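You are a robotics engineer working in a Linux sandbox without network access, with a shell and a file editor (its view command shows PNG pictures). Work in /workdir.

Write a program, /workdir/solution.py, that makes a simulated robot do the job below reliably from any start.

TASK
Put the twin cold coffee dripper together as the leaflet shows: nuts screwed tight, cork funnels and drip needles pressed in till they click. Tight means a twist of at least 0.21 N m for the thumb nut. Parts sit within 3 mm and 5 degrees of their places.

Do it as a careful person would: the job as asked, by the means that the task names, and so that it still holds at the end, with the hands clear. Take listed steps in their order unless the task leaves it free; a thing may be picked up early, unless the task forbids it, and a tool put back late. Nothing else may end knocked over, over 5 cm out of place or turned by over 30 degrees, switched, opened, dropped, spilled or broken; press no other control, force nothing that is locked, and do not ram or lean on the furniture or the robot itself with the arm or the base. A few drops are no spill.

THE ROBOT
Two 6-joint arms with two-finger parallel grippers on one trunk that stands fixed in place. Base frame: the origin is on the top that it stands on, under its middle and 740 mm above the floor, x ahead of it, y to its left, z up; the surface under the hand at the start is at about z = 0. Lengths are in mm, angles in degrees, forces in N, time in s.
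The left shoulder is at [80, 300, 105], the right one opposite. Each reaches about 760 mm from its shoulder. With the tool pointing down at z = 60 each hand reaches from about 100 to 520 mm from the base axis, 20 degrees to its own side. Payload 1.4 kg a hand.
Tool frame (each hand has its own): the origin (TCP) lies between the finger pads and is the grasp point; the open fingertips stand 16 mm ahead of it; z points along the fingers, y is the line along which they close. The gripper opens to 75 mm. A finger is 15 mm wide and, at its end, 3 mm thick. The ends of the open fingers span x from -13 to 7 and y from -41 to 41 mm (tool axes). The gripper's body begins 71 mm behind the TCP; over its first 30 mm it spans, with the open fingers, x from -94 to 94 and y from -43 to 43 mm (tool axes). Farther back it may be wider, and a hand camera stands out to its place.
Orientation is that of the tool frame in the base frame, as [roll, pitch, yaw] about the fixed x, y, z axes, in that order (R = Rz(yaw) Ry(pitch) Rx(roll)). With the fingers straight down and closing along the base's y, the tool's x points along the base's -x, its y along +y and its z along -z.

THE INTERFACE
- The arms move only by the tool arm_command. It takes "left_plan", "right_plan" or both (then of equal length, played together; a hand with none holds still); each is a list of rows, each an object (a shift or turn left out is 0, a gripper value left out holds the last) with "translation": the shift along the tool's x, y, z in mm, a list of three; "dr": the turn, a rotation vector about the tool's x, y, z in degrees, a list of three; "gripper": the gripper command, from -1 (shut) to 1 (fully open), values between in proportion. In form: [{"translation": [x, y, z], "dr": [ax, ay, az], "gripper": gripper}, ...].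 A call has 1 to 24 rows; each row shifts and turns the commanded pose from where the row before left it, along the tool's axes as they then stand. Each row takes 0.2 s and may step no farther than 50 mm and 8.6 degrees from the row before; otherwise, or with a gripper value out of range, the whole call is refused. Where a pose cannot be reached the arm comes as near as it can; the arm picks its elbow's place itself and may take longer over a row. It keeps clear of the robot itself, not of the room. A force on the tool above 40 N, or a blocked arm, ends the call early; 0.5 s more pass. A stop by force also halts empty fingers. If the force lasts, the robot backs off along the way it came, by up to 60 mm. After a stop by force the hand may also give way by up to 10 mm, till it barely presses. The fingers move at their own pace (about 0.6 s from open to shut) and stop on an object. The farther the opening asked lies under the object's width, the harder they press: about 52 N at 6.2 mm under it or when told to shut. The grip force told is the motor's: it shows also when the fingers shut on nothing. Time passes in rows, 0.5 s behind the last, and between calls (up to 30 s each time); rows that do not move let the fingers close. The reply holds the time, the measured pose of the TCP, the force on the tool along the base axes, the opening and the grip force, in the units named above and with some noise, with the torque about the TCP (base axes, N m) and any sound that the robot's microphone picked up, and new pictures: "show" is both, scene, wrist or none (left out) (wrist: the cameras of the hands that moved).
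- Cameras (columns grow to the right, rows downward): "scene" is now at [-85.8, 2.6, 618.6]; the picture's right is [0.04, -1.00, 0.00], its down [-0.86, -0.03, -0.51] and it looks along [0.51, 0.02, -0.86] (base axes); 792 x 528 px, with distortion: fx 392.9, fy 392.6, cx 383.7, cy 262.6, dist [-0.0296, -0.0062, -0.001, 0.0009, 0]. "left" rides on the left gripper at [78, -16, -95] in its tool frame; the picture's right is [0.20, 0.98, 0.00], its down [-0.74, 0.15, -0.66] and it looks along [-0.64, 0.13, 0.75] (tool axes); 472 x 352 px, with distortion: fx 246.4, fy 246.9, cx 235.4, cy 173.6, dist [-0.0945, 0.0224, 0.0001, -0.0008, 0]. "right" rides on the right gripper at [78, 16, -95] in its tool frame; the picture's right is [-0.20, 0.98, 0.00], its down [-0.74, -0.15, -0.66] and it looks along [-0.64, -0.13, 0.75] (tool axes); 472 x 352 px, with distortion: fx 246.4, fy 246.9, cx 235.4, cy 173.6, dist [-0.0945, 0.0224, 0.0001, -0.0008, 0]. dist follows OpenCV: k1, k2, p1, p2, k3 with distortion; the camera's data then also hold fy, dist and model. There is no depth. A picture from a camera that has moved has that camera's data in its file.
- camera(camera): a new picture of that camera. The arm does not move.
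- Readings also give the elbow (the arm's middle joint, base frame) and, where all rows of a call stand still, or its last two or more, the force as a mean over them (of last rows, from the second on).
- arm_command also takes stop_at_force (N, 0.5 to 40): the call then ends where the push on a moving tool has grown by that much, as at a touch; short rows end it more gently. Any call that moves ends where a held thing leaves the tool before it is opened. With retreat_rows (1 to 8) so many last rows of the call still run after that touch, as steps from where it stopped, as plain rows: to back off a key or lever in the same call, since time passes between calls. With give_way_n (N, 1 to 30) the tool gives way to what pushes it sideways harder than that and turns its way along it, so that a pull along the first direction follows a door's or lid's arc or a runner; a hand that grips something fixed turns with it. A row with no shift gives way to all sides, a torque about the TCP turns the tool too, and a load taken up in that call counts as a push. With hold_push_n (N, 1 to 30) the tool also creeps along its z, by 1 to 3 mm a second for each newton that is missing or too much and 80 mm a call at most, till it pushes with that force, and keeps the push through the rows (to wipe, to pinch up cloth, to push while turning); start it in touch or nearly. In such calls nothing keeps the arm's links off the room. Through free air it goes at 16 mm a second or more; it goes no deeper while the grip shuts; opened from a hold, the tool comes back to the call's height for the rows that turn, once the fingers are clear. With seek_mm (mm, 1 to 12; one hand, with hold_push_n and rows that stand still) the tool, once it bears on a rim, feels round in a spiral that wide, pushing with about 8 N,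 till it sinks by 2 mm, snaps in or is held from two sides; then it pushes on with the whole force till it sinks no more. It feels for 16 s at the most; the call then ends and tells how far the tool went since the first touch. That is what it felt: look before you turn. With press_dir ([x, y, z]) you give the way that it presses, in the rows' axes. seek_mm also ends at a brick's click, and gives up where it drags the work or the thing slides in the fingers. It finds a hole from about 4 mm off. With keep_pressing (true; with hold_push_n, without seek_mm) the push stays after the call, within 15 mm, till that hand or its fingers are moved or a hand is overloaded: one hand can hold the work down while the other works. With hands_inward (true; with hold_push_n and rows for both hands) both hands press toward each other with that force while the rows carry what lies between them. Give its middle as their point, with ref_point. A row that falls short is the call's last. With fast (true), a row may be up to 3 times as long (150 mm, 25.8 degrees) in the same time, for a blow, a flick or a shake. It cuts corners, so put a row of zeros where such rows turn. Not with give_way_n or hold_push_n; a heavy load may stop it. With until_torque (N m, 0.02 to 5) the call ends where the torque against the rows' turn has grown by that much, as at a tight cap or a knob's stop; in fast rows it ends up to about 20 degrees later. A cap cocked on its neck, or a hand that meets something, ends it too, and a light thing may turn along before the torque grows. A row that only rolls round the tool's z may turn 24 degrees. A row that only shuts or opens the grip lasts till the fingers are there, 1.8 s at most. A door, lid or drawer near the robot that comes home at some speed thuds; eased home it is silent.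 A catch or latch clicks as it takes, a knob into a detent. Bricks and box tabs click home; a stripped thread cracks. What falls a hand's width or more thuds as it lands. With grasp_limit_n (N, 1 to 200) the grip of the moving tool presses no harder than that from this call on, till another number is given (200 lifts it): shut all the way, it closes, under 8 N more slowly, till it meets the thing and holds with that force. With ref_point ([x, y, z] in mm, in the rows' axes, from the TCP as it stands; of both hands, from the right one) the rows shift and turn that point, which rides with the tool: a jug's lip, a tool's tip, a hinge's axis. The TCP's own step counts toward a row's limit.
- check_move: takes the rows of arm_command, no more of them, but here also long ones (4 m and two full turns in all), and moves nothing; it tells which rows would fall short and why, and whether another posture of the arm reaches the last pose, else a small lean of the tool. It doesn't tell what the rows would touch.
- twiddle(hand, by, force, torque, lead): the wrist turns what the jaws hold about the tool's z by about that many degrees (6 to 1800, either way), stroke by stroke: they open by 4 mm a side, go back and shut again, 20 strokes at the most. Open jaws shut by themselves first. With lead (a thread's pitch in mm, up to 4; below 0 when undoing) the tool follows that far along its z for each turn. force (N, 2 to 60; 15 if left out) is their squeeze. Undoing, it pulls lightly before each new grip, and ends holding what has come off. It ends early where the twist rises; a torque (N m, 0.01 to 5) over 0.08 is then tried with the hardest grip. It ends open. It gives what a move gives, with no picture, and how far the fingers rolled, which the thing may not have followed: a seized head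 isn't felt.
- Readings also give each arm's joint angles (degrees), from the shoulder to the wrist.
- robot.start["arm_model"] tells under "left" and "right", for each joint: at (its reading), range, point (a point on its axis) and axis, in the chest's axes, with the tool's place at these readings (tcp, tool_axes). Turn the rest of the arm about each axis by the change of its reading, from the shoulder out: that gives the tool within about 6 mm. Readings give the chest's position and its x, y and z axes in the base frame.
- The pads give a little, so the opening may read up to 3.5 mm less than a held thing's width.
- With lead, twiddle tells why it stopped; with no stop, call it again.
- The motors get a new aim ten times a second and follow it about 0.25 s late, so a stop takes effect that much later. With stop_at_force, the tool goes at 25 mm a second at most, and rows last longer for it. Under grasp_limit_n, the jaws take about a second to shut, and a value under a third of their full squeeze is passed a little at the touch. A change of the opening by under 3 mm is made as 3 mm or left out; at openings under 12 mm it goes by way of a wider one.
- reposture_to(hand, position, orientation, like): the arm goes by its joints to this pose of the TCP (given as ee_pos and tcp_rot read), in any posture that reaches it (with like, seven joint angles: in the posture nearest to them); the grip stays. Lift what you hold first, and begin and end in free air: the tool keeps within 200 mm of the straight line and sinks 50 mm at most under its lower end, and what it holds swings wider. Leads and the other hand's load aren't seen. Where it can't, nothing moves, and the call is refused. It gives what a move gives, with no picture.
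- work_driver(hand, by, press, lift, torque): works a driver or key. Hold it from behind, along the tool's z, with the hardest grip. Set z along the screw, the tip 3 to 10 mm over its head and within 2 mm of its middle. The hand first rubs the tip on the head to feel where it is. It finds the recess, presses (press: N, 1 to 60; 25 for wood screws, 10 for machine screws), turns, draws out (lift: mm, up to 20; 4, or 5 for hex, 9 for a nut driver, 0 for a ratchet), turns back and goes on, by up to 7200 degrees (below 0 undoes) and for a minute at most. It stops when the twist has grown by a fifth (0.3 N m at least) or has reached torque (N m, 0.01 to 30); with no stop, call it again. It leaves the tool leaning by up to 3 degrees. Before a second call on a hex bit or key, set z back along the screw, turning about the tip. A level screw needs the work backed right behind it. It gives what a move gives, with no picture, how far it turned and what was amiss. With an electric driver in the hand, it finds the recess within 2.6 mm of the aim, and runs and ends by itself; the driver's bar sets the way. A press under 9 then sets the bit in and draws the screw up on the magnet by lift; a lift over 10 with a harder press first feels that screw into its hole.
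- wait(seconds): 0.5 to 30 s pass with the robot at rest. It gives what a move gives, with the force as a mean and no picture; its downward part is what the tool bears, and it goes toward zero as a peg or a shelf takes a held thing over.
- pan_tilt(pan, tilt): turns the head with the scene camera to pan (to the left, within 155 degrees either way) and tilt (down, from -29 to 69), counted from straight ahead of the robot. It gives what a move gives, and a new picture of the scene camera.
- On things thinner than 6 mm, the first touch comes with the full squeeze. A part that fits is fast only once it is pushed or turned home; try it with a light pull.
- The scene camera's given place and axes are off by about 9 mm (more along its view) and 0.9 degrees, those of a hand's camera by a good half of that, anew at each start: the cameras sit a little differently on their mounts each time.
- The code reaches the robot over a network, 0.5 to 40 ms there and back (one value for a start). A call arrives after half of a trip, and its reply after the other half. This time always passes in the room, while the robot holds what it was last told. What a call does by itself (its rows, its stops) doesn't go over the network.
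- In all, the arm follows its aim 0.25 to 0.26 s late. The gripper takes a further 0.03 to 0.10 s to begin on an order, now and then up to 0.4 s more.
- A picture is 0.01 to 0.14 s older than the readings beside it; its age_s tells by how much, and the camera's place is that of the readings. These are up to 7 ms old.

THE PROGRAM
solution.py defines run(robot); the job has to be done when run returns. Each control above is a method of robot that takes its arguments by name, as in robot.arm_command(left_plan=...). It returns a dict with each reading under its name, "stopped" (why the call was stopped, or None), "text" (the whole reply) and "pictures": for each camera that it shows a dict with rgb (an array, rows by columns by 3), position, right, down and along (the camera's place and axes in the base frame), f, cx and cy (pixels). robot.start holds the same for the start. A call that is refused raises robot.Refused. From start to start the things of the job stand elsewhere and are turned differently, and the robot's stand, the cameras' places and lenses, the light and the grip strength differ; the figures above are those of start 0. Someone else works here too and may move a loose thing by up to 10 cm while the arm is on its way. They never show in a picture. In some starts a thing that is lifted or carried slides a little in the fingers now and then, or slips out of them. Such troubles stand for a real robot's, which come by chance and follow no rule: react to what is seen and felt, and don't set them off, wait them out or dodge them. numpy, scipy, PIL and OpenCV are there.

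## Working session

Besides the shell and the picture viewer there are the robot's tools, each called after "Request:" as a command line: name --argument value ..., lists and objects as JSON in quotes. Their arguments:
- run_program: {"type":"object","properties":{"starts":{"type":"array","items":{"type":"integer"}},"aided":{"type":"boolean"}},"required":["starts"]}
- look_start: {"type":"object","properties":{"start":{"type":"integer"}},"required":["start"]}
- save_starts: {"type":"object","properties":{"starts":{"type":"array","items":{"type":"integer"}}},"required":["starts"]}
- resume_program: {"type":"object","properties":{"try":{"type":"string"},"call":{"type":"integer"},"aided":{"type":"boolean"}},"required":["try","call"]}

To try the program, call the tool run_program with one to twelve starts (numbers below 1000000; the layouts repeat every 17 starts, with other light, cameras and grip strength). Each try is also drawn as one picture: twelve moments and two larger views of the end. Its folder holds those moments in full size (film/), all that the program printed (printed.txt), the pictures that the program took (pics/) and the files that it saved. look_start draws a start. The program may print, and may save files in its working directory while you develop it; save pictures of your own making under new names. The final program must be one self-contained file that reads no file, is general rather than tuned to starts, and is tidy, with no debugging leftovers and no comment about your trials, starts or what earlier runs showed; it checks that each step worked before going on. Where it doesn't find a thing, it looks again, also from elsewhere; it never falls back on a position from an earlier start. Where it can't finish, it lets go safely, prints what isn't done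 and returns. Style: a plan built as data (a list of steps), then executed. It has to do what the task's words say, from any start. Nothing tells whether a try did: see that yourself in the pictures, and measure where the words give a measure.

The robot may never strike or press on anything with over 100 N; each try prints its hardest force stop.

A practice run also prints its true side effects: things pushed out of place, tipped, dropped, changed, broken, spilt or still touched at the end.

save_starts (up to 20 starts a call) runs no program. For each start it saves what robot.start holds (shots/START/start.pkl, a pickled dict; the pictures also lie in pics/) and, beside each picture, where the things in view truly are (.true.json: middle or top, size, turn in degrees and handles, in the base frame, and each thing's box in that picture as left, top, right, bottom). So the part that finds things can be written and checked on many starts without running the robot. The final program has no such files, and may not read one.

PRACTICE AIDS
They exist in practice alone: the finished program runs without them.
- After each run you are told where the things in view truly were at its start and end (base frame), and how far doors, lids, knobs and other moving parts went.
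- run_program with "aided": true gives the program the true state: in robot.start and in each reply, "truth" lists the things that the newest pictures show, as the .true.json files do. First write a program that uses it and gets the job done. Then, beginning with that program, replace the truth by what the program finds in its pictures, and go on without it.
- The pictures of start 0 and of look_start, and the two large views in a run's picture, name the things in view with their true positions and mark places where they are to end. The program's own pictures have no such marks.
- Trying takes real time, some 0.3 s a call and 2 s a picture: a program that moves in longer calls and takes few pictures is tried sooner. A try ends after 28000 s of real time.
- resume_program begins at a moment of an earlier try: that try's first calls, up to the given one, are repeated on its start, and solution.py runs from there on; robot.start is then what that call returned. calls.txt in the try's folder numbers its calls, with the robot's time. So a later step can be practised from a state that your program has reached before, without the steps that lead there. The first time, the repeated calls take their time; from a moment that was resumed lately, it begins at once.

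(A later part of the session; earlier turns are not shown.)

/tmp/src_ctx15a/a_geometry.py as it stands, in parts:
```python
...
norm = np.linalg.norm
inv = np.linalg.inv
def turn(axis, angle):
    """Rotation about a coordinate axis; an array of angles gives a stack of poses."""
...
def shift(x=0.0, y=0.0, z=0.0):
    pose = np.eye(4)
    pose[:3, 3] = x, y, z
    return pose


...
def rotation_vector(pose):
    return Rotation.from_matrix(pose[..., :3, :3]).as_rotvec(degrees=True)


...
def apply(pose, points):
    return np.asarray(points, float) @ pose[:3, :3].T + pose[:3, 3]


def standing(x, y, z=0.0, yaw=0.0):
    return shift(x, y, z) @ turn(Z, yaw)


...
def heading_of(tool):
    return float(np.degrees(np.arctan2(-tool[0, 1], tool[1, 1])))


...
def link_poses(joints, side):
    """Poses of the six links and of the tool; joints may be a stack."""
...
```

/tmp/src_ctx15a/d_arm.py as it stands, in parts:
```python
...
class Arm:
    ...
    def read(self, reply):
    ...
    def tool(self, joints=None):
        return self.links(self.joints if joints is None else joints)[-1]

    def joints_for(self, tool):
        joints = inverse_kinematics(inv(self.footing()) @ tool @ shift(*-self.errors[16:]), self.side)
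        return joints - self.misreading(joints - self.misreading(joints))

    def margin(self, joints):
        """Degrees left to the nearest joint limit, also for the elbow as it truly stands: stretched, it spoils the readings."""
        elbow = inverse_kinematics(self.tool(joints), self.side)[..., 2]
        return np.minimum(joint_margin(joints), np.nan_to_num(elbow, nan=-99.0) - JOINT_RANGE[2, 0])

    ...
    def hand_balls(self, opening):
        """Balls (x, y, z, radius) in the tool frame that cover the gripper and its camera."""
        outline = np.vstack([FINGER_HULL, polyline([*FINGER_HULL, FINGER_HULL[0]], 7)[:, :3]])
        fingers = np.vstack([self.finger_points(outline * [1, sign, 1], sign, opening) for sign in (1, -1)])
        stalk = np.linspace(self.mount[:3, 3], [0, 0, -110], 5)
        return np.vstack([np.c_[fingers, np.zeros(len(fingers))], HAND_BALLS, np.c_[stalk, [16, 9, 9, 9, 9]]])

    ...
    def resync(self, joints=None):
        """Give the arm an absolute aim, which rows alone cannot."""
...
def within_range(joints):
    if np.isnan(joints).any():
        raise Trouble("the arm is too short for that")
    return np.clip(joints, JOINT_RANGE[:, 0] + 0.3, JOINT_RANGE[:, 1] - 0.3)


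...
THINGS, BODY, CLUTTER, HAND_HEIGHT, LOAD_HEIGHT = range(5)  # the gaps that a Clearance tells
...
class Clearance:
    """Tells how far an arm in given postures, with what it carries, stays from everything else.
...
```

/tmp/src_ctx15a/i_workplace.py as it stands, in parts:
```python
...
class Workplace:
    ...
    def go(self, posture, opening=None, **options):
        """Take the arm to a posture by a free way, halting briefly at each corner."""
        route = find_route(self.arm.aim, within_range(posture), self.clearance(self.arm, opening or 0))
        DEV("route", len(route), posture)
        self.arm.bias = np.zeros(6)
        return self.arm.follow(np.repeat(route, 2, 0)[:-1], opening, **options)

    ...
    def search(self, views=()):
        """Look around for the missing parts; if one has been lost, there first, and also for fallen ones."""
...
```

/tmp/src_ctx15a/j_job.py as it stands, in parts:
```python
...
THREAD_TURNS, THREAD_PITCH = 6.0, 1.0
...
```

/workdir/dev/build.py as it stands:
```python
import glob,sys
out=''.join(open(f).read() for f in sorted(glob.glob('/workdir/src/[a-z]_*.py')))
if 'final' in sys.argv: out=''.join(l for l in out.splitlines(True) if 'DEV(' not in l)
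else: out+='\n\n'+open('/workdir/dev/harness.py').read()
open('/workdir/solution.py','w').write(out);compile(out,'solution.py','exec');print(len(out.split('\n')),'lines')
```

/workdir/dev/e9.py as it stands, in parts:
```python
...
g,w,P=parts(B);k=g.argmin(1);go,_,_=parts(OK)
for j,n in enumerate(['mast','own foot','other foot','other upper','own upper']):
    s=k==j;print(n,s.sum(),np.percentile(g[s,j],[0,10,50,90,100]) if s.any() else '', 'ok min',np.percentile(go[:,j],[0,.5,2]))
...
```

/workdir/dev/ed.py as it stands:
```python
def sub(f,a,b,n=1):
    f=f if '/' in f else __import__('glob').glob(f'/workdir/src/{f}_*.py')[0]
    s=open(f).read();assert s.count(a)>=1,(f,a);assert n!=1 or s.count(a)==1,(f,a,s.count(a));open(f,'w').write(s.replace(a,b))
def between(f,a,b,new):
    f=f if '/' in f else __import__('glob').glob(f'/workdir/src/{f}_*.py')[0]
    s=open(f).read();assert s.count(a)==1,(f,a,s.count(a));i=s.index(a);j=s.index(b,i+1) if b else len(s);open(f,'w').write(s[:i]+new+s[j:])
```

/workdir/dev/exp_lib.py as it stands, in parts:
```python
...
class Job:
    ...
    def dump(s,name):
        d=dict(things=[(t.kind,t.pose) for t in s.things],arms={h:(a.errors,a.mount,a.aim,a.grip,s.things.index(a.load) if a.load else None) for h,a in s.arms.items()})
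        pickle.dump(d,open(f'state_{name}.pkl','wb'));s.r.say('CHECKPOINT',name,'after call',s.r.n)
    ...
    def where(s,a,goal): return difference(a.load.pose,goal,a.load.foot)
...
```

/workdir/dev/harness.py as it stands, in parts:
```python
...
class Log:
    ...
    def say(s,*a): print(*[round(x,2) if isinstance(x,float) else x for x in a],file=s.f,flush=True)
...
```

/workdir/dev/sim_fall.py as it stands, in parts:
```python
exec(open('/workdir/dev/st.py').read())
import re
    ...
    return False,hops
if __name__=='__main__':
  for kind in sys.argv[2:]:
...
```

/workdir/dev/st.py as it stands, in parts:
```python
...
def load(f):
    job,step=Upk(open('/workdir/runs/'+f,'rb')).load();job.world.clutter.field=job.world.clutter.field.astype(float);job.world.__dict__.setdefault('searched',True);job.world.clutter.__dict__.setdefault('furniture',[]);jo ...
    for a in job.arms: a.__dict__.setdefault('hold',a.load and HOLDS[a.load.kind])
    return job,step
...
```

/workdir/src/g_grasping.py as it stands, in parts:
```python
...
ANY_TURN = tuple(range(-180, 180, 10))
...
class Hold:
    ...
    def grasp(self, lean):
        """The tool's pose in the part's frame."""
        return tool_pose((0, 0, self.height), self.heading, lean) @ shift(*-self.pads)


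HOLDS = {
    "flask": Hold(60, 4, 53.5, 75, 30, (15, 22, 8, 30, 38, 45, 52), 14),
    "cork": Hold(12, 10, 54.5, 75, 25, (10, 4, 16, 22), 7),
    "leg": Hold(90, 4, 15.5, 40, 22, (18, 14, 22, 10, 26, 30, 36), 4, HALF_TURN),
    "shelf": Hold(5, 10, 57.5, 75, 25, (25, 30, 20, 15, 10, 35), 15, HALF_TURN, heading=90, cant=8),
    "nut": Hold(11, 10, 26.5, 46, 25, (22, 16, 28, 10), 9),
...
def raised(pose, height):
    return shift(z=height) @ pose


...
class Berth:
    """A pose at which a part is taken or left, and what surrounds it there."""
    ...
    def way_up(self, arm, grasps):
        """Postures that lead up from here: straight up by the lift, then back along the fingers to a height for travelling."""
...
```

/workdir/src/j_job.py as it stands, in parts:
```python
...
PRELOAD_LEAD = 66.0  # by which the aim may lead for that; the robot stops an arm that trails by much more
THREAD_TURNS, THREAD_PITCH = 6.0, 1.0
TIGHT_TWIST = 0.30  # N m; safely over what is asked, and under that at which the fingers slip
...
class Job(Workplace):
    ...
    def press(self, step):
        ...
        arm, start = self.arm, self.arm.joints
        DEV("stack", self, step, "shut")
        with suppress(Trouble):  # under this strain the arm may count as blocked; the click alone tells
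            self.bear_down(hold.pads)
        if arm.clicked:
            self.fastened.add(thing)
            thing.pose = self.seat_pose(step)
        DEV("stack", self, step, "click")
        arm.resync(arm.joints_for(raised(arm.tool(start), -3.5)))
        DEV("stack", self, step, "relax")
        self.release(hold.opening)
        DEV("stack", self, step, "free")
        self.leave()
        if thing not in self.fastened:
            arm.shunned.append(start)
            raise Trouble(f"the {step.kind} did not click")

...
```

```bash
cd /workdir; cat > dev/exp_guard.py <<'E'
import pickle
out=[]
arm=job.arm
def rows_for(arm,aims):
    poses=link_poses(np.array([arm.aim,*aims]),arm.side)[-1]
    steps=inv(poses[:-1])@poses[1:]
    return [{"translation":s[:3,3].tolist(),"dr":r.tolist()} for s,r in zip(steps,rotation_vector(steps))]
def probe(arm,way,opening,tag):
    way=within_range(way)
    via=list(np.linspace(arm.aim,way[-1],9)[1:-1])
    rows=rows_for(arm,via+list(way[::-1]))
    rows[0]['gripper']=2*opening/75-1
    try:
        r=LOG.r.check_move(**{arm.name+'_plan':rows})
        text=r['text'] if isinstance(r,dict) else str(r)
    except LOG.Refused as e: text='REFUSED '+str(e)
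    out.append((arm.name,tag,way,opening,len(via),text))
    return text
rng=np.random.default_rng(1)
def sweep(arm,places,count):
    other=[]
    for (x,y) in places:
        for kind in ('nut','cork'):
            hold=HOLDS[kind];pose=standing(x,y)
            b=Berth(kind,hold,pose,hold.lift,[],job.world.clutter)
            cl=Clearance(arm,[],job.world.clutter,hold.opening)
            for lean in (10,22,30,38,46):
                grasps=turn(Z,np.array(ANY_TURN,float))@hold.grasp(lean)
                ways=b.way_up(arm,grasps);ok=arm.margin(ways).min(1)>2
                for way,t in zip(ways[ok],np.array(ANY_TURN)[ok]):
                    g=cl(way[[0,3,4]]).min(0)
                    if -16<g[BODY]<14 and g[HAND_HEIGHT]>-4: other.append((way,hold.opening,(x,y,kind,lean,int(t),g[BODY])))
    LOG.say('candidates',len(other))
    for k in rng.permutation(len(other))[:count]:
        text=probe(arm,*other[k])
        if len(out)<12: LOG.say(other[k][2],text)
for a in job.arms: a.shunned=[]
sweep(arm,[(126,252)],120)
sweep(arm,[(x,y) for x in (70,100,130,160) for y in (150,190,220,250)],200)
pickle.dump(out,open('guard.pkl','wb'))
job.go(np.r_[0,-10,90,70,0,0])
sweep(arm,[(x,y) for x in (70,100,130,160,190) for y in (-420,-380,-340,-300,-260,-220,-180)],250)
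sweep(arm,[(x,y) for x in (40,70,100,130) for y in (-140,-100,-60,0,60,100)],200)
pickle.dump(out,open('guard.pkl','wb'))
E
echo "{'resume':'058_start65/state_241.pkl','exp':'exp_guard.py'}" > dev/conf.txt; python3 dev/build.py
```

```text
2603 lines
```

Request:
resume_program --try "058_start65" --call 241 --aided true

```text
start 65: the program ran to its end; ended at 582 s after 671 calls; force stops 0; side effects: none; picture: runs/059_start65/film.png
truly, at the start (base frame, mm): dripper shelf middle [245.0, 270.0, 17.0], turned -90.0 degrees; dripper leg middle [490.0, 320.0, 76.0], turned -90.0 degrees; coffee flask middle [321.0, 595.0, 36.0], turned 24.0 degrees; grounds cup middle [472.0, 596.0, 34.0], turned 162.0 degrees; mesh filter middle [253.0, 502.0, 30.0], turned 87.0 degrees; water tank middle [588.0, 541.0, 48.0], turned 108.0 degrees; tank lid middle [409.0, 469.0, 8.0], turned 70.0 degrees; dripper leg middle [490.0, 220.0, 76.0], turned -90.0 degrees; coffee flask middle [364.0, 56.0, 36.0], turned 1.0 degrees; grounds cup middle [343.0, -46.0, 34.0], turned -60.0 degrees; mesh filter middle [489.0, 141.0, 30.0], turned -91.0 degrees; water tank middle [451.0, 63.0, 48.0], turned -82.0 degrees; tank lid middle [149.0, -10.0, 8.0], turned 108.0 degrees; cork funnel middle [75.0, 496.0, 8.0], turned -133.0 degrees; thumb nut middle [308.0, 456.0, 8.0], turned 174.0 degrees; drip needle middle [230.0, 83.0, 52.0], turned 90.0 degrees
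truly, at the end (base frame, mm): dripper shelf middle [370.0, 270.0, 131.0], turned -89.0 degrees; dripper leg middle [370.0, 385.0, 80.0], turned -91.0 degrees; coffee flask middle [370.0, 221.0, 55.0], turned -46.0 degrees; grounds cup middle [472.0, 596.0, 34.0], turned 162.0 degrees; mesh filter middle [253.0, 502.0, 30.0], turned 87.0 degrees; water tank middle [588.0, 541.0, 48.0], turned 108.0 degrees; tank lid middle [409.0, 469.0, 8.0], turned 70.0 degrees; dripper leg middle [370.0, 155.0, 80.0], turned -90.0 degrees; coffee flask middle [371.0, 319.0, 55.0], turned 22.0 degrees; grounds cup middle [343.0, -46.0, 34.0], turned -60.0 degrees; mesh filter middle [489.0, 141.0, 30.0], turned -91.0 degrees; water tank middle [451.0, 63.0, 48.0], turned -82.0 degrees; tank lid middle [149.0, -10.0, 8.0], turned 108.0 degrees; cork funnel middle [371.0, 319.0, 92.0], turned 137.0 degrees; thumb nut middle [370.0, 385.0, 144.0], turned 152.0 degrees; drip needle middle [230.0, 83.0, 52.0], turned 90.0 degrees
```

```bash
cd /workdir; head -30 runs/059_start65/log.txt | cut -c1-700; ls runs/059_start65
```

```text
candidates 20
(126, 252, 'nut', 30, 100, np.float64(-14.201718788284694)) right hand would fall short: row 12, 13, 14, 15, 16 (row 12: the arm would meet the robot's body; short by 9.0 mm and 0.0 degrees; no clear posture reaches the last pose from here)
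(126, 252, 'nut', 46, 100, np.float64(-13.619676077766684)) right hand would fall short: row 12, 13, 14, 15, 16 (row 12: the arm would meet the robot's body; short by 9.0 mm and 0.0 degrees; no clear posture reaches the last pose from here)
(126, 252, 'cork', 46, 140, np.float64(-11.13543979171078)) right hand would fall short: row 13, 15, 16 (row 13: the arm would meet the robot's body; short by 16.0 mm and 0.0 degrees; no clear posture reaches the last pose from here)
(126, 252, 'cork', 38, 140, np.float64(-12.550467891499181)) right hand would fall short: row 13, 14, 15, 16 (row 13: the arm would meet the robot's body; short by 17.0 mm and 1.0 degrees; no clear posture reaches the last pose from here)
(126, 252, 'nut', 38, 120, np.float64(-6.978293059840922)) right hand would fall short: row 12, 13, 14, 15, 16 (row 12: the arm would meet the robot's body; short by 6.0 mm and 0.0 degrees; no clear posture reaches the last pose from here)
(126, 252, 'nut', 46, 110, np.float64(-6.710218267243391)) right hand would fall short: row 12, 13, 14, 15, 16 (row 12: the arm would meet the robot's body; short by 9.0 mm and 0.0 degrees; no clear posture reaches the last pose from here)
(126, 252, 'nut', 46, 120, np.float64(-5.8471562663175405)) right hand would fall short: row 13, 14, 15, 16 (row 13: the arm would meet the robot's body; short by 23.0 mm and 0.0 degrees; no clear posture reaches the last pose from here)
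(126, 252, 'cork', 46, 130, np.float64(-15.298600192049232)) right hand would fall short: row 13, 14, 15, 16 (row 13: the arm would meet the robot's body; short by 20.0 mm and 0.0 degrees; no clear posture reaches the last pose from here)
(126, 252, 'nut', 46, 150, np.float64(1.2315345032538971)) right hand would fall short: row 13 (row 13: the arm would meet the robot's body; short by 8.0 mm and 1.0 degrees; no clear posture reaches the last pose from here)
(126, 252, 'nut', 30, 110, np.float64(-10.823461167408809)) right hand would fall short: row 12, 13, 14, 15, 16 (row 12: the arm would meet the robot's body; short by 9.0 mm and 0.0 degrees; no clear posture reaches the last pose from here)
(126, 252, 'nut', 30, 120, np.float64(-9.312549985724843)) right hand would fall short: row 12, 13, 14, 15, 16 (row 12: the arm would meet the robot's body; short by 9.0 mm and 0.0 degrees; no clear posture reaches the last pose from here)
candidates 889
route 3 [  0 -10  90  70   0   0]
  #242 arm_command right t=553.3 real=4.7 rows=23 F=[-1.1, 0.4, 0.3] w=61.9 
candidates 532
candidates 1447
FINAL []
END sim 553.3 real 201 cpu 19 rss 108
calls.txt
film
film.png
guard.pkl
log.txt
pics
printed.txt
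solution.py
```

```bash
cd /workdir; cat > dev/guard_data.py <<'E'
exec(open('/workdir/dev/st.py').read())
import re,pickle
np.set_printoptions(precision=1,suppress=True,linewidth=200)
out=pickle.load(open('/workdir/runs/059_start65/guard.pkl','rb'))
D=[]  # joints, opening, bad, short, probe
for n,(name,tag,way,op,nv,text) in enumerate(out):
    aims=way[::-1]
    m=re.search(r'fall short: row ([\d, ]+) \(row (\d+): (.*?); short by ([\d.]+)',text)
    if not m:
        if 'short' in text or 'REFUSED' in text: print('??',text[:200]);continue
        D+=[(a,op,0,0,n) for a in aims];continue
    first=int(m.group(2))-1-nv
    if first<1 or 'body' not in m.group(3): continue
    D+=[(a,op,0,0,n) for a in aims[:first]]+[(aims[first],op,1,float(m.group(4)),n)]
job,step=load('058_start65/state_241.pkl');arm=job.arm;arm.shunned=[]
J=np.array([d[0] for d in D]);OP=np.array([d[1] for d in D]);BAD=np.array([d[2] for d in D])>0;SH=np.array([d[3] for d in D]);N=np.array([d[4] for d in D])
if __name__=='__main__':
    import collections
    print(collections.Counter(re.sub(r'[\d.]+','#',re.sub(r'row [\d, ]+','row ',t[-1]))[:120] for t in out).most_common(8))
    G=np.zeros(len(J))
    for op in (46,75): G[OP==op]=Clearance(arm,[],job.world.clutter,op)(J[OP==op])[:,BODY]
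    for lo,hi,name in ((0,20,'126'),(20,220,'other foot'),(220,470,'own foot'),(470,700,'mast')):
        s=(N>=lo)&(N<hi);print(name,s.sum(),BAD[s].sum())
        for a in range(-16,32,4):
            k=s&(G>=a)&(G<a+4);print('   ',a,k.sum(),BAD[k].sum())
E
python3 dev/guard_data.py
```

```text
[('every row is in reach', 386), ("right hand would fall short: row (row : the arm would meet the robot's body; short by # mm and # degrees; no clear postu", 264), ("right hand would fall short: row (row : the arm would meet the robot's body; short by # mm and # degrees; another postur", 20)]
126 111 20
    -16 1 1
    -12 2 2
    -8 6 6
    -4 7 7
    0 8 4
    4 8 0
    8 5 0
    12 4 0
    16 6 0
    20 4 0
    24 8 0
    28 3 0
other foot 1585 84
    -16 31 6
    -12 89 18
    -8 119 28
    -4 176 26
    0 128 5
    4 138 1
    8 182 0
    12 158 0
    16 76 0
    20 78 0
    24 72 0
    28 62 0
own foot 1984 98
    -16 36 14
    -12 85 19
    -8 168 32
    -4 229 26
    0 244 7
    4 297 0
    8 279 0
    12 212 0
    16 149 0
    20 99 0
    24 78 0
    28 51 0
mast 1623 77
    -16 100 9
    -12 136 16
    -8 158 19
    -4 124 11
    0 158 8
    4 195 4
    8 185 4
    12 164 3
    16 103 0
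    20 54 0
    24 50 0
    28 34 0
```

```bash
cd /workdir; cat > /tmp/g3.py <<'E'
exec(open('/workdir/dev/guard_data.py').read().split("if __name__")[0])
from scipy.optimize import minimize
L=link_poses(J,-1);T=L[-1]
def cyl(P,cx,cy,r,h):
    a=np.hypot(P[...,0]-cx,P[...,1]-cy)-r;b=P[...,2]-h
    return np.hypot(np.maximum(a,0),np.maximum(b,0))+np.minimum(np.maximum(a,b),0)
def box(P,cx,cy,hx,hy,h):
    q=np.stack([abs(P[...,0]-cx)-hx,abs(P[...,1]-cy)-hy,P[...,2]-h],-1)
    return norm(np.maximum(q,0),axis=-1)+np.minimum(q.max(-1),0)
def pts(Q): return np.einsum('nij,nkj->nki',T[:,:3,:3],Q)+T[:,None,:3,3]
hb={op:arm.hand_balls(op) for op in (46,75)}
H=np.array([hb[o] for o in OP]);P=pts(H[...,:3]);R=H[...,3]
grp=np.where(R[0]==0,np.where(H[0,:,2]>-15,0,1),np.where(R[0]==21,2,3))
d={'cyl':np.minimum(cyl(P,66,300,56,110),cyl(P,66,-300,56,110))-R,'box':np.minimum(box(P,66,300,40,115,55),box(P,66,-300,40,115,55))-R,'mast':cyl(P,-20,0,60,700)-R}
G=np.zeros(len(J))
for op in (46,75): G[OP==op]=Clearance(arm,[],job.world.clutter,op)(J[OP==op])[:,BODY]
lab=[];
for i in range(len(J)):
    c=min((d[k][i].min(),k,grp[d[k][i].argmin()]) for k in d)
    lab.append((c[1],int(c[2])) if c[0]<G[i]+3 else ('other',-1))
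for l in sorted(set(lab)):
    s=np.array([x==l for x in lab]);print(l,' '.join(f'{a}:{BAD[s&(G>=a)&(G<a+4)].sum()}/{(s&(G>=a)&(G<a+4)).sum()}' for a in range(-16,20,4)))
E
python3 /tmp/g3.py
```

```text
('box', 0) -16:9/12 -12:10/22 -8:37/66 -4:35/113 0:8/77 4:0/73 8:0/83 12:0/101 16:0/52
('box', 1) -16:0/0 -12:2/5 -8:9/20 -4:6/26 0:4/33 4:2/52 8:1/52 12:0/29 16:0/16
('box', 3) -16:1/1 -12:7/11 -8:1/4 -4:0/8 0:0/7 4:0/15 8:0/18 12:0/11 16:0/10
('cyl', 0) -16:0/0 -12:0/0 -8:0/0 -4:0/0 0:0/0 4:0/2 8:0/0 12:0/1 16:0/2
('cyl', 1) -16:0/0 -12:0/1 -8:0/7 -4:0/9 0:0/6 4:0/3 8:0/3 12:0/0 16:0/0
('cyl', 3) -16:0/0 -12:1/1 -8:3/3 -4:3/7 0:1/5 4:0/10 8:0/13 12:0/8 16:0/0
('mast', 0) -16:1/1 -12:1/1 -8:0/1 -4:0/0 0:1/2 4:0/0 8:1/3 12:0/1 16:0/2
('mast', 1) -16:2/34 -12:2/20 -8:4/32 -4:5/29 0:2/22 4:2/39 8:2/48 12:1/36 16:0/16
('mast', 2) -16:2/9 -12:3/27 -8:3/53 -4:1/21 0:1/33 4:1/34 8:0/40 12:0/31 16:0/23
('mast', 3) -16:0/19 -12:3/39 -8:1/14 -4:1/15 0:1/16 4:0/21 8:0/22 12:2/20 16:0/2
('other', -1) -16:15/92 -12:26/185 -8:27/251 -4:19/308 0:6/337 4:0/389 8:0/369 12:0/300 16:0/211
```

```bash
cd /workdir; cat > /tmp/e2.py <<'E'
exec(open('/workdir/dev/ed.py').read())
sub('j',"""        arm.resync(arm.joints_for(raised(arm.tool(start), -3.5)))
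""","""        arm.resync(arm.joints_for(shift(*apply(turn(Z, heading_of(arm.tool())), AT_EASE)) @ arm.tool(start)))
""")
sub('j',"""THREAD_TURNS, THREAD_PITCH""","""AT_EASE = (-1.2, 0.0, -6.0)  # the aim at which the hand neither lifts nor drags a part that it has pressed in
THREAD_TURNS, THREAD_PITCH""")
E
python3 /tmp/e2.py; echo "{}" > dev/conf.txt; python3 dev/build.py; cat dev/stack2.py; cat dev/sum.py
```

```text
2604 lines
import glob,re,sys,numpy as np,collections
np.set_printoptions(precision=2,suppress=True,linewidth=200)
R=collections.defaultdict(list)
for f in sorted(sum([glob.glob(f'runs/{p}_start*/log.txt') for p in sys.argv[1:]],[])):
    first=None
    for l in open(f):
        m=re.match(r'STACK (\S+) (\w+) (\S+) (\[.*?\]) (.*)',l)
        if not m: continue
        a=np.radians(float(m[3]));M=np.array([[np.cos(a),np.sin(a),0],[-np.sin(a),np.cos(a),0],[0,0,1]])
        cur={k:np.r_[c,t] for k,c,t in eval(m[5])};cur['hand']=np.r_[eval(m[4]),0]
        if m[2]=='open': first=cur;continue
        for k in cur:
            if k in first: R[m[2],k].append(np.r_[M@(cur[k]-first[k])[:3],cur[k][3]])
for k,v in R.items(): print(k,len(v),np.mean(v,0),np.std(v,0))
import sys,glob,re
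for f in sorted(glob.glob(f'/workdir/runs/{sys.argv[1]}*/log.txt'),key=lambda f:int(re.search(r'start(\d+)',f)[1])):
    L=open(f).read().splitlines();print('==',f.split('/')[-2],L[-1]);step='survey';cnt={}
    for l in L:
        if l.startswith('STEP'): step=' '.join(l.split()[1:-4]).replace('the ','')
        elif l.startswith(('TROUBLE','lost','SLID','CRASH','  REFUSED','NOTE')): print('   ',step,'|',l[:170])
        elif l.startswith('take') and l.split(']')[-2].split()[-1] in('0.','-0.') or l.startswith('take') and float(l.split()[-1])>5: print('   ',step,'| stage',l[:110])
        elif l.startswith('goal'): cnt[step]=cnt.get(step,0)+1
        elif l.startswith('  #') and 'heard' in l and 'snap' not in l: print('   ',step,'|',l[:150])
    many={k.rsplit(' ',1)[0]:v for k,v in cnt.items() if v>(2 if any(x in k for x in('tank','needle','lid')) else 1)}
    if many: print('    pecks',many)
```

Request:
run_program --starts '[67,68,69,70,71,72,73,74,75,76]' --aided true

```text
start 67: the program ran to its end; ended at 580 s after 262 calls; force stops 0; side effects: none; picture: runs/060_start67/film.png
truly, at the start (base frame, mm): dripper shelf middle [245.0, 270.0, 17.0], turned -90.0 degrees; dripper leg middle [490.0, 320.0, 76.0], turned -90.0 degrees; coffee flask middle [279.0, 643.0, 36.0], turned 8.0 degrees; grounds cup middle [119.0, 487.0, 34.0], turned 65.0 degrees; mesh filter middle [396.0, 480.0, 30.0], turned 103.0 degrees; water tank middle [481.0, 470.0, 48.0], turned -125.0 degrees; tank lid middle [500.0, 586.0, 8.0], turned 31.0 degrees; dripper leg middle [490.0, 220.0, 76.0], turned -90.0 degrees; coffee flask middle [134.0, -31.0, 36.0], turned 81.0 degrees; grounds cup middle [372.0, 64.0, 34.0], turned 167.0 degrees; mesh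 filter middle [236.0, -35.0, 30.0], turned 154.0 degrees; water tank middle [579.0, -7.0, 48.0], turned 132.0 degrees; tank lid middle [476.0, 147.0, 8.0], turned 161.0 degrees; cork funnel middle [309.0, 551.0, 8.0], turned -173.0 degrees; thumb nut middle [411.0, 550.0, 8.0], turned -92.0 degrees; drip needle middle [230.0, 83.0, 52.0], turned 90.0 degrees
truly, at the end (base frame, mm): dripper shelf middle [370.0, 269.0, 131.0], turned -90.0 degrees; dripper leg middle [370.0, 385.0, 80.0], turned -91.0 degrees; coffee flask middle [369.0, 221.0, 55.0], turned -13.0 degrees; grounds cup middle [119.0, 487.0, 34.0], turned 65.0 degrees; mesh filter middle [396.0, 480.0, 30.0], turned 103.0 degrees; water tank middle [481.0, 470.0, 48.0], turned -125.0 degrees; tank lid middle [500.0, 586.0, 8.0], turned 31.0 degrees; dripper leg middle [370.0, 155.0, 80.0], turned -90.0 degrees; coffee flask middle [371.0, 320.0, 55.0], turned 161.0 degrees; grounds cup middle [372.0, 64.0, 34.0], turned 167.0 degrees; mesh filter middle [236.0, -35.0, 30.0], turned 154.0 degrees; water tank middle [579.0, -7.0, 48.0], turned 132.0 degrees; tank lid middle [476.0, 147.0, 8.0], turned 161.0 degrees; cork funnel middle [369.0, 221.0, 92.0], turned 125.0 degrees; thumb nut middle [370.0, 385.0, 144.0], turned -128.0 degrees; drip needle middle [230.0, 83.0, 52.0], turned 100.0 degrees
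Stopped, because the right arm fell short. Not done: fit the right nut, tighten the right nut, fit the left cup, fit the right cup, fit the left filter, fit the right filter, fit the left tank, fit the right tank, fit the left needle, press the left needle, fit the right needle, press the right needle, fit the left lid, fit the right lid.

start 68: the program ran to its end; ended at 1128 s after 541 calls; force stops 0; side effects: none; picture: runs/060_start68/film.png
truly, at the start (base frame, mm): dripper shelf middle [245.0, -30.0, 17.0], turned -90.0 degrees; dripper leg middle [490.0, 20.0, 76.0], turned -90.0 degrees; coffee flask middle [113.0, -52.0, 36.0], turned -65.0 degrees; grounds cup middle [398.0, 277.0, 34.0], turned -13.0 degrees; mesh filter middle [231.0, 335.0, 30.0], turned 12.0 degrees; water tank middle [506.0, 275.0, 48.0], turned -175.0 degrees; tank lid middle [464.0, 172.0, 8.0], turned 104.0 degrees; dripper leg middle [490.0, -80.0, 76.0], turned -90.0 degrees; coffee flask middle [235.0, -333.0, 36.0], turned -85.0 degrees; grounds cup middle [339.0, -254.0, 34.0], turned -24.0 degrees; mesh filter middle [132.0, -232.0, 30.0], turned -8.0 degrees; water tank middle [653.0, -326.0, 48.0], turned -99.0 degrees; tank lid middle [477.0, -155.0, 8.0], turned -170.0 degrees; cork funnel middle [106.0, 101.0, 8.0], turned 166.0 degrees; thumb nut middle [200.0, 244.0, 8.0], turned -12.0 degrees; drip needle middle [230.0, -217.0, 52.0], turned 90.0 degrees
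truly, at the end (base frame, mm): dripper shelf middle [369.0, -30.0, 131.0], turned -90.0 degrees; dripper leg middle [370.0, -145.0, 80.0], turned -91.0 degrees; coffee flask middle [371.0, 21.0, 55.0], turned -96.0 degrees; grounds cup middle [369.0, -80.0, 152.0], turned -144.0 degrees; water tank middle [371.0, 19.0, 226.0], turned 85.0 degrees; tank lid middle [371.0, 19.0, 275.0], turned 93.0 degrees; dripper leg middle [370.0, 85.0, 80.0], turned -90.0 degrees; coffee flask middle [371.0, -80.0, 55.0], turned 8.0 degrees; grounds cup middle [370.0, 19.0, 152.0], turned 45.0 degrees; water tank middle [370.0, -80.0, 226.0], turned -70.0 degrees; tank lid middle [370.0, -80.0, 275.0], turned 130.0 degrees; cork funnel middle [371.0, 21.0, 92.0], turned 115.0 degrees; thumb nut middle [370.0, 85.0, 144.0], turned -58.0 degrees; drip needle middle [370.0, -80.0, 256.0], turned 111.0 degrees; cork funnel middle [371.0, -80.0, 92.0], turned 75.0 degrees; thumb nut middle [370.0, -145.0, 144.0], turned 160.0 degrees

start 69: the program ran to its end; ended at 1225 s after 578 calls; force stops 0; side effects: none; picture: runs/060_start69/film.png
truly, at the start (base frame, mm): dripper shelf middle [245.0, 70.0, 17.0], turned -90.0 degrees; dripper leg middle [490.0, 120.0, 76.0], turned -90.0 degrees; coffee flask middle [147.0, 184.0, 36.0], turned -118.0 degrees; grounds cup middle [475.0, 242.0, 34.0], turned -118.0 degrees; mesh filter middle [391.0, 309.0, 30.0], turned 91.0 degrees; water tank middle [492.0, 355.0, 48.0], turned 171.0 degrees; dripper leg middle [490.0, 20.0, 76.0], turned -90.0 degrees; coffee flask middle [131.0, -148.0, 36.0], turned -85.0 degrees; grounds cup middle [316.0, -143.0, 34.0], turned -120.0 degrees; mesh filter middle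 [425.0, -168.0, 30.0], turned -16.0 degrees; water tank middle [473.0, -77.0, 48.0], turned -8.0 degrees; tank lid middle [291.0, -237.0, 8.0], turned -163.0 degrees; cork funnel middle [284.0, 276.0, 8.0], turned 101.0 degrees; thumb nut middle [199.0, 304.0, 8.0], turned 66.0 degrees; drip needle middle [230.0, -117.0, 52.0], turned 90.0 degrees; cork funnel middle [619.0, -220.0, 8.0], turned -66.0 degrees
truly, at the end (base frame, mm): dripper shelf middle [370.0, 71.0, 131.0], turned -90.0 degrees; dripper leg middle [370.0, 185.0, 80.0], turned -90.0 degrees; coffee flask middle [370.0, 20.0, 55.0], turned -107.0 degrees; grounds cup middle [371.0, 21.0, 152.0], turned -146.0 degrees; water tank middle [371.0, 121.0, 226.0], turned 113.0 degrees; tank lid middle [372.0, 21.0, 275.0], turned 84.0 degrees; dripper leg middle [370.0, -45.0, 80.0], turned -91.0 degrees; coffee flask middle [370.0, 119.0, 55.0], turned -34.0 degrees; grounds cup middle [370.0, 121.0, 152.0], turned -88.0 degrees; water tank middle [372.0, 21.0, 226.0], turned -27.0 degrees; tank lid middle [371.0, 121.0, 275.0], turned -152.0 degrees; cork funnel middle [370.0, 119.0, 92.0], turned 72.0 degrees; thumb nut middle [370.0, 185.0, 144.0], turned -62.0 degrees; drip needle middle [371.0, 121.0, 256.0], turned 129.0 degrees; cork funnel middle [370.0, 20.0, 92.0], turned 15.0 degrees; thumb nut middle [370.0, -45.0, 144.0], turned 16.0 degrees

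start 70: the program ran to its end; ended at 266 s after 71 calls; force stops 0; side effects: none; picture: runs/060_start70/film.png
truly, at the start (base frame, mm): dripper shelf middle [245.0, 70.0, 17.0], turned -90.0 degrees; dripper leg middle [490.0, 120.0, 76.0], turned -90.0 degrees; coffee flask middle [132.0, 145.0, 36.0], turned 112.0 degrees; grounds cup middle [560.0, 452.0, 34.0], turned -27.0 degrees; mesh filter middle [481.0, 207.0, 30.0], turned 110.0 degrees; water tank middle [289.0, 406.0, 48.0], turned -1.0 degrees; tank lid middle [273.0, 300.0, 8.0], turned -64.0 degrees; dripper leg middle [490.0, 20.0, 76.0], turned -90.0 degrees; coffee flask middle [673.0, -226.0, 36.0], turned 113.0 degrees; grounds cup middle [480.0, -226.0, 34.0], turned 100.0 degrees; mesh filter middle [576.0, -207.0, 30.0], turned 156.0 degrees; water tank middle [334.0, -258.0, 48.0], turned -173.0 degrees; tank lid middle [372.0, -126.0, 8.0], turned 105.0 degrees; cork funnel middle [166.0, 247.0, 8.0], turned -10.0 degrees; thumb nut middle [455.0, 301.0, 8.0], turned -140.0 degrees; drip needle middle [230.0, -117.0, 52.0], turned 90.0 degrees
truly, at the end (base frame, mm): dripper shelf middle [245.0, 70.0, 17.0], turned -90.0 degrees; dripper leg middle [490.0, 120.0, 76.0], turned -90.0 degrees; coffee flask middle [371.0, 121.0, 55.0], turned 112.0 degrees; grounds cup middle [560.0, 452.0, 34.0], turned -27.0 degrees; mesh filter middle [481.0, 207.0, 30.0], turned 110.0 degrees; water tank middle [289.0, 406.0, 48.0], turned -1.0 degrees; tank lid middle [273.0, 300.0, 8.0], turned -64.0 degrees; dripper leg middle [490.0, 20.0, 76.0], turned -90.0 degrees; coffee flask middle [673.0, -226.0, 36.0], turned 113.0 degrees; grounds cup middle [480.0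, -226.0, 34.0], turned 100.0 degrees; mesh filter middle [576.0, -207.0, 30.0], turned 156.0 degrees; water tank middle [334.0, -258.0, 48.0], turned -173.0 degrees; tank lid middle [372.0, -126.0, 8.0], turned 105.0 degrees; cork funnel middle [166.0, 247.0, 8.0], turned -10.0 degrees; thumb nut middle [455.0, 301.0, 8.0], turned -140.0 degrees; drip needle middle [230.0, -117.0, 52.0], turned 90.0 degrees
Stopped, because no flask is to be found. Not done: fit the right flask, fit the left cork, press the left cork, fit the right cork, press the right cork, fit the left leg, fit the right leg, fit the shelf, fit the left nut, tighten the left nut, fit the right nut, tighten the right nut, fit the left cup, fit the right cup, fit the left filter, fit the right filter, fit the left tank, fit the right tank, fit the left needle, press the left needle, fit the right needle, press the right needle, fit the left lid, fit the right lid.

start 71: the program ran to its end; ended at 1103 s after 551 calls; force stops 0; side effects: none; picture: runs/060_start71/film.png
truly, at the start (base frame, mm): dripper shelf middle [245.0, 270.0, 17.0], turned -90.0 degrees; dripper leg middle [490.0, 320.0, 76.0], turned -90.0 degrees; coffee flask middle [464.0, 511.0, 36.0], turned -108.0 degrees; grounds cup middle [537.0, 651.0, 34.0], turned 123.0 degrees; mesh filter middle [361.0, 496.0, 30.0], turned 90.0 degrees; water tank middle [549.0, 530.0, 48.0], turned 88.0 degrees; tank lid middle [484.0, 407.0, 8.0], turned -155.0 degrees; dripper leg middle [490.0, 220.0, 76.0], turned -90.0 degrees; coffee flask middle [314.0, -58.0, 36.0], turned 2.0 degrees; grounds cup middle [407.0, -22.0, 34.0], turned -90.0 degrees; mesh filter middle [141.0, -57.0, 30.0], turned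 78.0 degrees; water tank middle [485.0, 17.0, 48.0], turned 166.0 degrees; tank lid middle [610.0, -41.0, 8.0], turned 166.0 degrees; cork funnel middle [193.0, 475.0, 8.0], turned 160.0 degrees; drip needle middle [230.0, 83.0, 52.0], turned 90.0 degrees; cork funnel middle [392.0, 58.0, 8.0], turned 76.0 degrees
truly, at the end (base frame, mm): dripper shelf middle [371.0, 270.0, 131.0], turned -90.0 degrees; dripper leg middle [370.0, 385.0, 80.0], turned -90.0 degrees; coffee flask middle [371.0, 320.0, 55.0], turned -138.0 degrees; grounds cup middle [372.0, 220.0, 152.0], turned 54.0 degrees; water tank middle [372.0, 220.0, 226.0], turned 108.0 degrees; tank lid middle [372.0, 219.0, 275.0], turned -97.0 degrees; dripper leg middle [370.0, 155.0, 80.0], turned -91.0 degrees; coffee flask middle [370.0, 221.0, 55.0], turned 82.0 degrees; grounds cup middle [371.0, 321.0, 152.0], turned -50.0 degrees; water tank middle [371.0, 321.0, 226.0], turned -163.0 degrees; tank lid middle [371.0, 322.0, 275.0], turned -154.0 degrees; cork funnel middle [371.0, 320.0, 92.0], turned 103.0 degrees; thumb nut middle [370.0, 155.0, 144.0], turned -146.0 degrees; drip needle middle [371.0, 321.0, 256.0], turned 128.0 degrees; cork funnel middle [370.0, 221.0, 92.0], turned -3.0 degrees; thumb nut middle [370.0, 385.0, 144.0], turned -151.0 degrees

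start 72: the program ran to its end; ended at 1232 s after 596 calls; force stops 0; side effects: none; picture: runs/060_start72/film.png
truly, at the start (base frame, mm): dripper shelf middle [245.0, -80.0, 17.0], turned -90.0 degrees; dripper leg middle [490.0, -30.0, 76.0], turned -90.0 degrees; coffee flask middle [274.0, 268.0, 36.0], turned 177.0 degrees; grounds cup middle [497.0, 208.0, 34.0], turned -56.0 degrees; mesh filter middle [482.0, 76.0, 30.0], turned -47.0 degrees; water tank middle [660.0, 225.0, 48.0], turned 151.0 degrees; tank lid middle [389.0, 198.0, 8.0], turned 87.0 degrees; dripper leg middle [490.0, -130.0, 76.0], turned -90.0 degrees; coffee flask middle [167.0, -215.0, 36.0], turned 7.0 degrees; grounds cup middle [380.0, -333.0, 34.0], turned -174.0 degrees; mesh filter middle [668.0, -372.0, 30.0], turned 4.0 degrees; water tank middle [479.0, -393.0, 48.0], turned 137.0 degrees; tank lid middle [482.0, -277.0, 8.0], turned 91.0 degrees; cork funnel middle [147.0, 57.0, 8.0], turned -114.0 degrees; thumb nut middle [148.0, 136.0, 8.0], turned -143.0 degrees; drip needle middle [230.0, -267.0, 52.0], turned 90.0 degrees
truly, at the end (base frame, mm): dripper shelf middle [370.0, -81.0, 131.0], turned -90.0 degrees; dripper leg middle [370.0, -195.0, 80.0], turned -90.0 degrees; coffee flask middle [370.0, -30.0, 55.0], turned 109.0 degrees; grounds cup middle [371.0, -131.0, 152.0], turned -144.0 degrees; water tank middle [372.0, -130.0, 226.0], turned 94.0 degrees; tank lid middle [370.0, -29.0, 275.0], turned 67.0 degrees; dripper leg middle [370.0, 35.0, 80.0], turned -90.0 degrees; coffee flask middle [370.0, -129.0, 55.0], turned 38.0 degrees; grounds cup middle [371.0, -31.0, 152.0], turned -132.0 degrees; water tank middle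 [371.0, -30.0, 226.0], turned -143.0 degrees; tank lid middle [372.0, -130.0, 275.0], turned 91.0 degrees; cork funnel middle [370.0, -30.0, 92.0], turned -95.0 degrees; thumb nut middle [370.0, 35.0, 144.0], turned -173.0 degrees; drip needle middle [371.0, -30.0, 256.0], turned 109.0 degrees; cork funnel middle [370.0, -129.0, 92.0], turned 129.0 degrees; thumb nut middle [370.0, -195.0, 144.0], turned -3.0 degrees

start 73: the program ran to its end; ended at 1059 s after 528 calls; force stops 0; side effects: none; picture: runs/060_start73/film.png
truly, at the start (base frame, mm): dripper shelf middle [245.0, 270.0, 17.0], turned -90.0 degrees; dripper leg middle [490.0, 320.0, 76.0], turned -90.0 degrees; coffee flask middle [131.0, 473.0, 36.0], turned -120.0 degrees; grounds cup middle [317.0, 470.0, 34.0], turned 31.0 degrees; mesh filter middle [567.0, 651.0, 30.0], turned -126.0 degrees; water tank middle [486.0, 585.0, 48.0], turned -97.0 degrees; tank lid middle [406.0, 470.0, 8.0], turned -89.0 degrees; dripper leg middle [490.0, 220.0, 76.0], turned -90.0 degrees; coffee flask middle [359.0, -44.0, 36.0], turned 30.0 degrees; grounds cup middle [387.0, 54.0, 34.0], turned 128.0 degrees; mesh filter middle [299.0, 46.0, 30.0], turned -25.0 degrees; water tank middle [588.0, -4.0, 48.0], turned -177.0 degrees; tank lid middle [480.0, 44.0, 8.0], turned 106.0 degrees; cork funnel middle [275.0, 566.0, 8.0], turned -76.0 degrees; thumb nut middle [489.0, 483.0, 8.0], turned 27.0 degrees; drip needle middle [230.0, 83.0, 52.0], turned 90.0 degrees
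truly, at the end (base frame, mm): dripper shelf middle [371.0, 270.0, 131.0], turned -90.0 degrees; dripper leg middle [370.0, 385.0, 80.0], turned -90.0 degrees; coffee flask middle [371.0, 321.0, 55.0], turned 160.0 degrees; grounds cup middle [371.0, 320.0, 152.0], turned 52.0 degrees; water tank middle [372.0, 319.0, 226.0], turned 167.0 degrees; tank lid middle [372.0, 219.0, 275.0], turned -74.0 degrees; dripper leg middle [370.0, 155.0, 80.0], turned -90.0 degrees; coffee flask middle [370.0, 221.0, 55.0], turned 21.0 degrees; grounds cup middle [372.0, 219.0, 152.0], turned 128.0 degrees; water tank middle [372.0, 219.0, 226.0], turned 160.0 degrees; tank lid middle [371.0, 319.0, 275.0], turned 127.0 degrees; cork funnel middle [371.0, 321.0, 92.0], turned 124.0 degrees; thumb nut middle [370.0, 154.0, 144.0], turned -3.0 degrees; drip needle middle [372.0, 319.0, 256.0], turned 150.0 degrees; cork funnel middle [370.0, 221.0, 92.0], turned 148.0 degrees; thumb nut middle [370.0, 386.0, 144.0], turned 125.0 degrees

start 74: the program ran to its end; ended at 724 s after 312 calls; force stops 0; side effects: none; picture: runs/060_start74/film.png
truly, at the start (base frame, mm): dripper shelf middle [245.0, -230.0, 17.0], turned -90.0 degrees; dripper leg middle [490.0, -180.0, 76.0], turned -90.0 degrees; coffee flask middle [292.0, 150.0, 36.0], turned -19.0 degrees; grounds cup middle [287.0, 54.0, 34.0], turned 3.0 degrees; mesh filter middle [122.0, -179.0, 30.0], turned -45.0 degrees; water tank middle [461.0, 97.0, 48.0], turned 34.0 degrees; tank lid middle [436.0, -18.0, 8.0], turned 61.0 degrees; dripper leg middle [490.0, -280.0, 76.0], turned -90.0 degrees; coffee flask middle [103.0, -520.0, 36.0], turned 21.0 degrees; grounds cup middle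 [463.0, -528.0, 34.0], turned 37.0 degrees; mesh filter middle [488.0, -447.0, 30.0], turned 82.0 degrees; water tank middle [633.0, -538.0, 48.0], turned -132.0 degrees; tank lid middle [487.0, -371.0, 8.0], turned 97.0 degrees; cork funnel middle [145.0, 115.0, 8.0], turned -126.0 degrees; thumb nut middle [157.0, -28.0, 8.0], turned 179.0 degrees; drip needle middle [230.0, -417.0, 52.0], turned 90.0 degrees
truly, at the end (base frame, mm): dripper shelf middle [371.0, -231.0, 131.0], turned -89.0 degrees; dripper leg middle [371.0, -345.0, 80.0], turned -90.0 degrees; coffee flask middle [371.0, -280.0, 55.0], turned -56.0 degrees; grounds cup middle [287.0, 54.0, 34.0], turned 3.0 degrees; mesh filter middle [122.0, -183.0, 30.0], turned -46.0 degrees; water tank middle [461.0, 97.0, 48.0], turned 34.0 degrees; tank lid middle [436.0, -18.0, 8.0], turned 61.0 degrees; dripper leg middle [370.0, -115.0, 80.0], turned -91.0 degrees; coffee flask middle [371.0, -180.0, 55.0], turned 121.0 degrees; grounds cup middle [463.0, -528.0, 34.0], turned 37.0 degrees; mesh filter middle [488.0, -447.0, 30.0], turned 82.0 degrees; water tank middle [633.0, -538.0, 48.0], turned -132.0 degrees; tank lid middle [487.0, -371.0, 8.0], turned 97.0 degrees; cork funnel middle [371.0, -180.0, 92.0], turned 174.0 degrees; thumb nut middle [77.0, -648.0, 8.0], turned -31.0 degrees; drip needle middle [230.0, -417.0, 52.0], turned 90.0 degrees
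Stopped, because the right hand has come down on something. Not done: fit the right nut, tighten the right nut, fit the left cup, fit the right cup, fit the left filter, fit the right filter, fit the left tank, fit the right tank, fit the left needle, press the left needle, fit the right needle, press the right needle, fit the left lid, fit the right lid.

start 75: the program ran to its end; ended at 1354 s after 619 calls; force stops 0; side effects: none; picture: runs/060_start75/film.png
truly, at the start (base frame, mm): dripper shelf middle [245.0, 170.0, 17.0], turned -90.0 degrees; dripper leg middle [490.0, 220.0, 76.0], turned -90.0 degrees; coffee flask middle [111.0, 459.0, 36.0], turned 148.0 degrees; grounds cup middle [402.0, 452.0, 34.0], turned -92.0 degrees; mesh filter middle [487.0, 507.0, 30.0], turned 83.0 degrees; water tank middle [610.0, 484.0, 48.0], turned 108.0 degrees; tank lid middle [248.0, 519.0, 8.0], turned -70.0 degrees; dripper leg middle [490.0, 120.0, 76.0], turned -90.0 degrees; coffee flask middle [310.0, -138.0, 36.0], turned 141.0 degrees; grounds cup middle [160.0, -147.0, 34.0], turned 167.0 degrees; mesh filter middle [467.0, -51.0, 30.0], turned 96.0 degrees; water tank middle [540.0, -157.0, 48.0], turned 34.0 degrees; tank lid middle [475.0, 33.0, 8.0], turned 93.0 degrees; cork funnel middle [363.0, 374.0, 8.0], turned 101.0 degrees; thumb nut middle [157.0, 307.0, 8.0], turned 148.0 degrees; drip needle middle [230.0, -17.0, 52.0], turned 90.0 degrees
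truly, at the end (base frame, mm): dripper shelf middle [370.0, 170.0, 131.0], turned -89.0 degrees; dripper leg middle [370.0, 55.0, 80.0], turned -91.0 degrees; coffee flask middle [371.0, 120.0, 55.0], turned 4.0 degrees; grounds cup middle [372.0, 120.0, 152.0], turned -176.0 degrees; water tank middle [372.0, 119.0, 226.0], turned 98.0 degrees; tank lid middle [372.0, 221.0, 275.0], turned -140.0 degrees; dripper leg middle [370.0, 285.0, 80.0], turned -90.0 degrees; coffee flask middle [371.0, 221.0, 55.0], turned -139.0 degrees; grounds cup middle [370.0, 221.0, 152.0], turned -121.0 degrees; water tank middle [371.0, 221.0, 226.0], turned 64.0 degrees; tank lid middle [372.0, 119.0, 275.0], turned 109.0 degrees; cork funnel middle [371.0, 221.0, 92.0], turned 101.0 degrees; thumb nut middle [370.0, 55.0, 144.0], turned 146.0 degrees; drip needle middle [371.0, 221.0, 256.0], turned 149.0 degrees; cork funnel middle [371.0, 120.0, 92.0], turned -54.0 degrees; thumb nut middle [370.0, 285.0, 144.0], turned -26.0 degrees

start 76: the program ran to its end; ended at 1322 s after 684 calls; force stops 0; side effects: none; picture: runs/060_start76/film.png
truly, at the start (base frame, mm): dripper shelf middle [245.0, 70.0, 17.0], turned -90.0 degrees; dripper leg middle [490.0, 120.0, 76.0], turned -90.0 degrees; coffee flask middle [494.0, 335.0, 36.0], turned -150.0 degrees; grounds cup middle [478.0, 220.0, 34.0], turned -31.0 degrees; water tank middle [340.0, 349.0, 48.0], turned -116.0 degrees; tank lid middle [607.0, 354.0, 8.0], turned -65.0 degrees; dripper leg middle [490.0, 20.0, 76.0], turned -90.0 degrees; coffee flask middle [320.0, -175.0, 36.0], turned -175.0 degrees; grounds cup middle [159.0, 2.0, 34.0], turned -91.0 degrees; mesh filter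 middle [625.0, -208.0, 30.0], turned 83.0 degrees; water tank middle [73.0, -97.0, 48.0], turned 117.0 degrees; tank lid middle [445.0, -148.0, 8.0], turned 92.0 degrees; thumb nut middle [66.0, 131.0, 8.0], turned -29.0 degrees; drip needle middle [230.0, -117.0, 52.0], turned 90.0 degrees; cork funnel middle [488.0, -245.0, 8.0], turned 125.0 degrees; thumb nut middle [172.0, 68.0, 8.0], turned -61.0 degrees
truly, at the end (base frame, mm): dripper shelf middle [370.0, 70.0, 131.0], turned -89.0 degrees; dripper leg middle [370.0, 185.0, 80.0], turned -90.0 degrees; coffee flask middle [370.0, 121.0, 55.0], turned 179.0 degrees; grounds cup middle [370.0, 120.0, 152.0], turned -42.0 degrees; water tank middle [371.0, 120.0, 226.0], turned -155.0 degrees; tank lid middle [372.0, 20.0, 275.0], turned -82.0 degrees; dripper leg middle [370.0, -45.0, 80.0], turned -90.0 degrees; coffee flask middle [371.0, 19.0, 55.0], turned -173.0 degrees; grounds cup middle [371.0, 19.0, 152.0], turned -62.0 degrees; water tank middle [372.0, 19.0, 226.0], turned -173.0 degrees; tank lid middle [371.0, 120.0, 275.0], turned 72.0 degrees; cork funnel middle [370.0, 121.0, 92.0], turned -105.0 degrees; thumb nut middle [370.0, -45.0, 144.0], turned -40.0 degrees; drip needle middle [371.0, 120.0, 256.0], turned 130.0 degrees; cork funnel middle [371.0, 19.0, 92.0], turned 143.0 degrees; thumb nut middle [370.0, 185.0, 144.0], turned -15.0 degrees
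```

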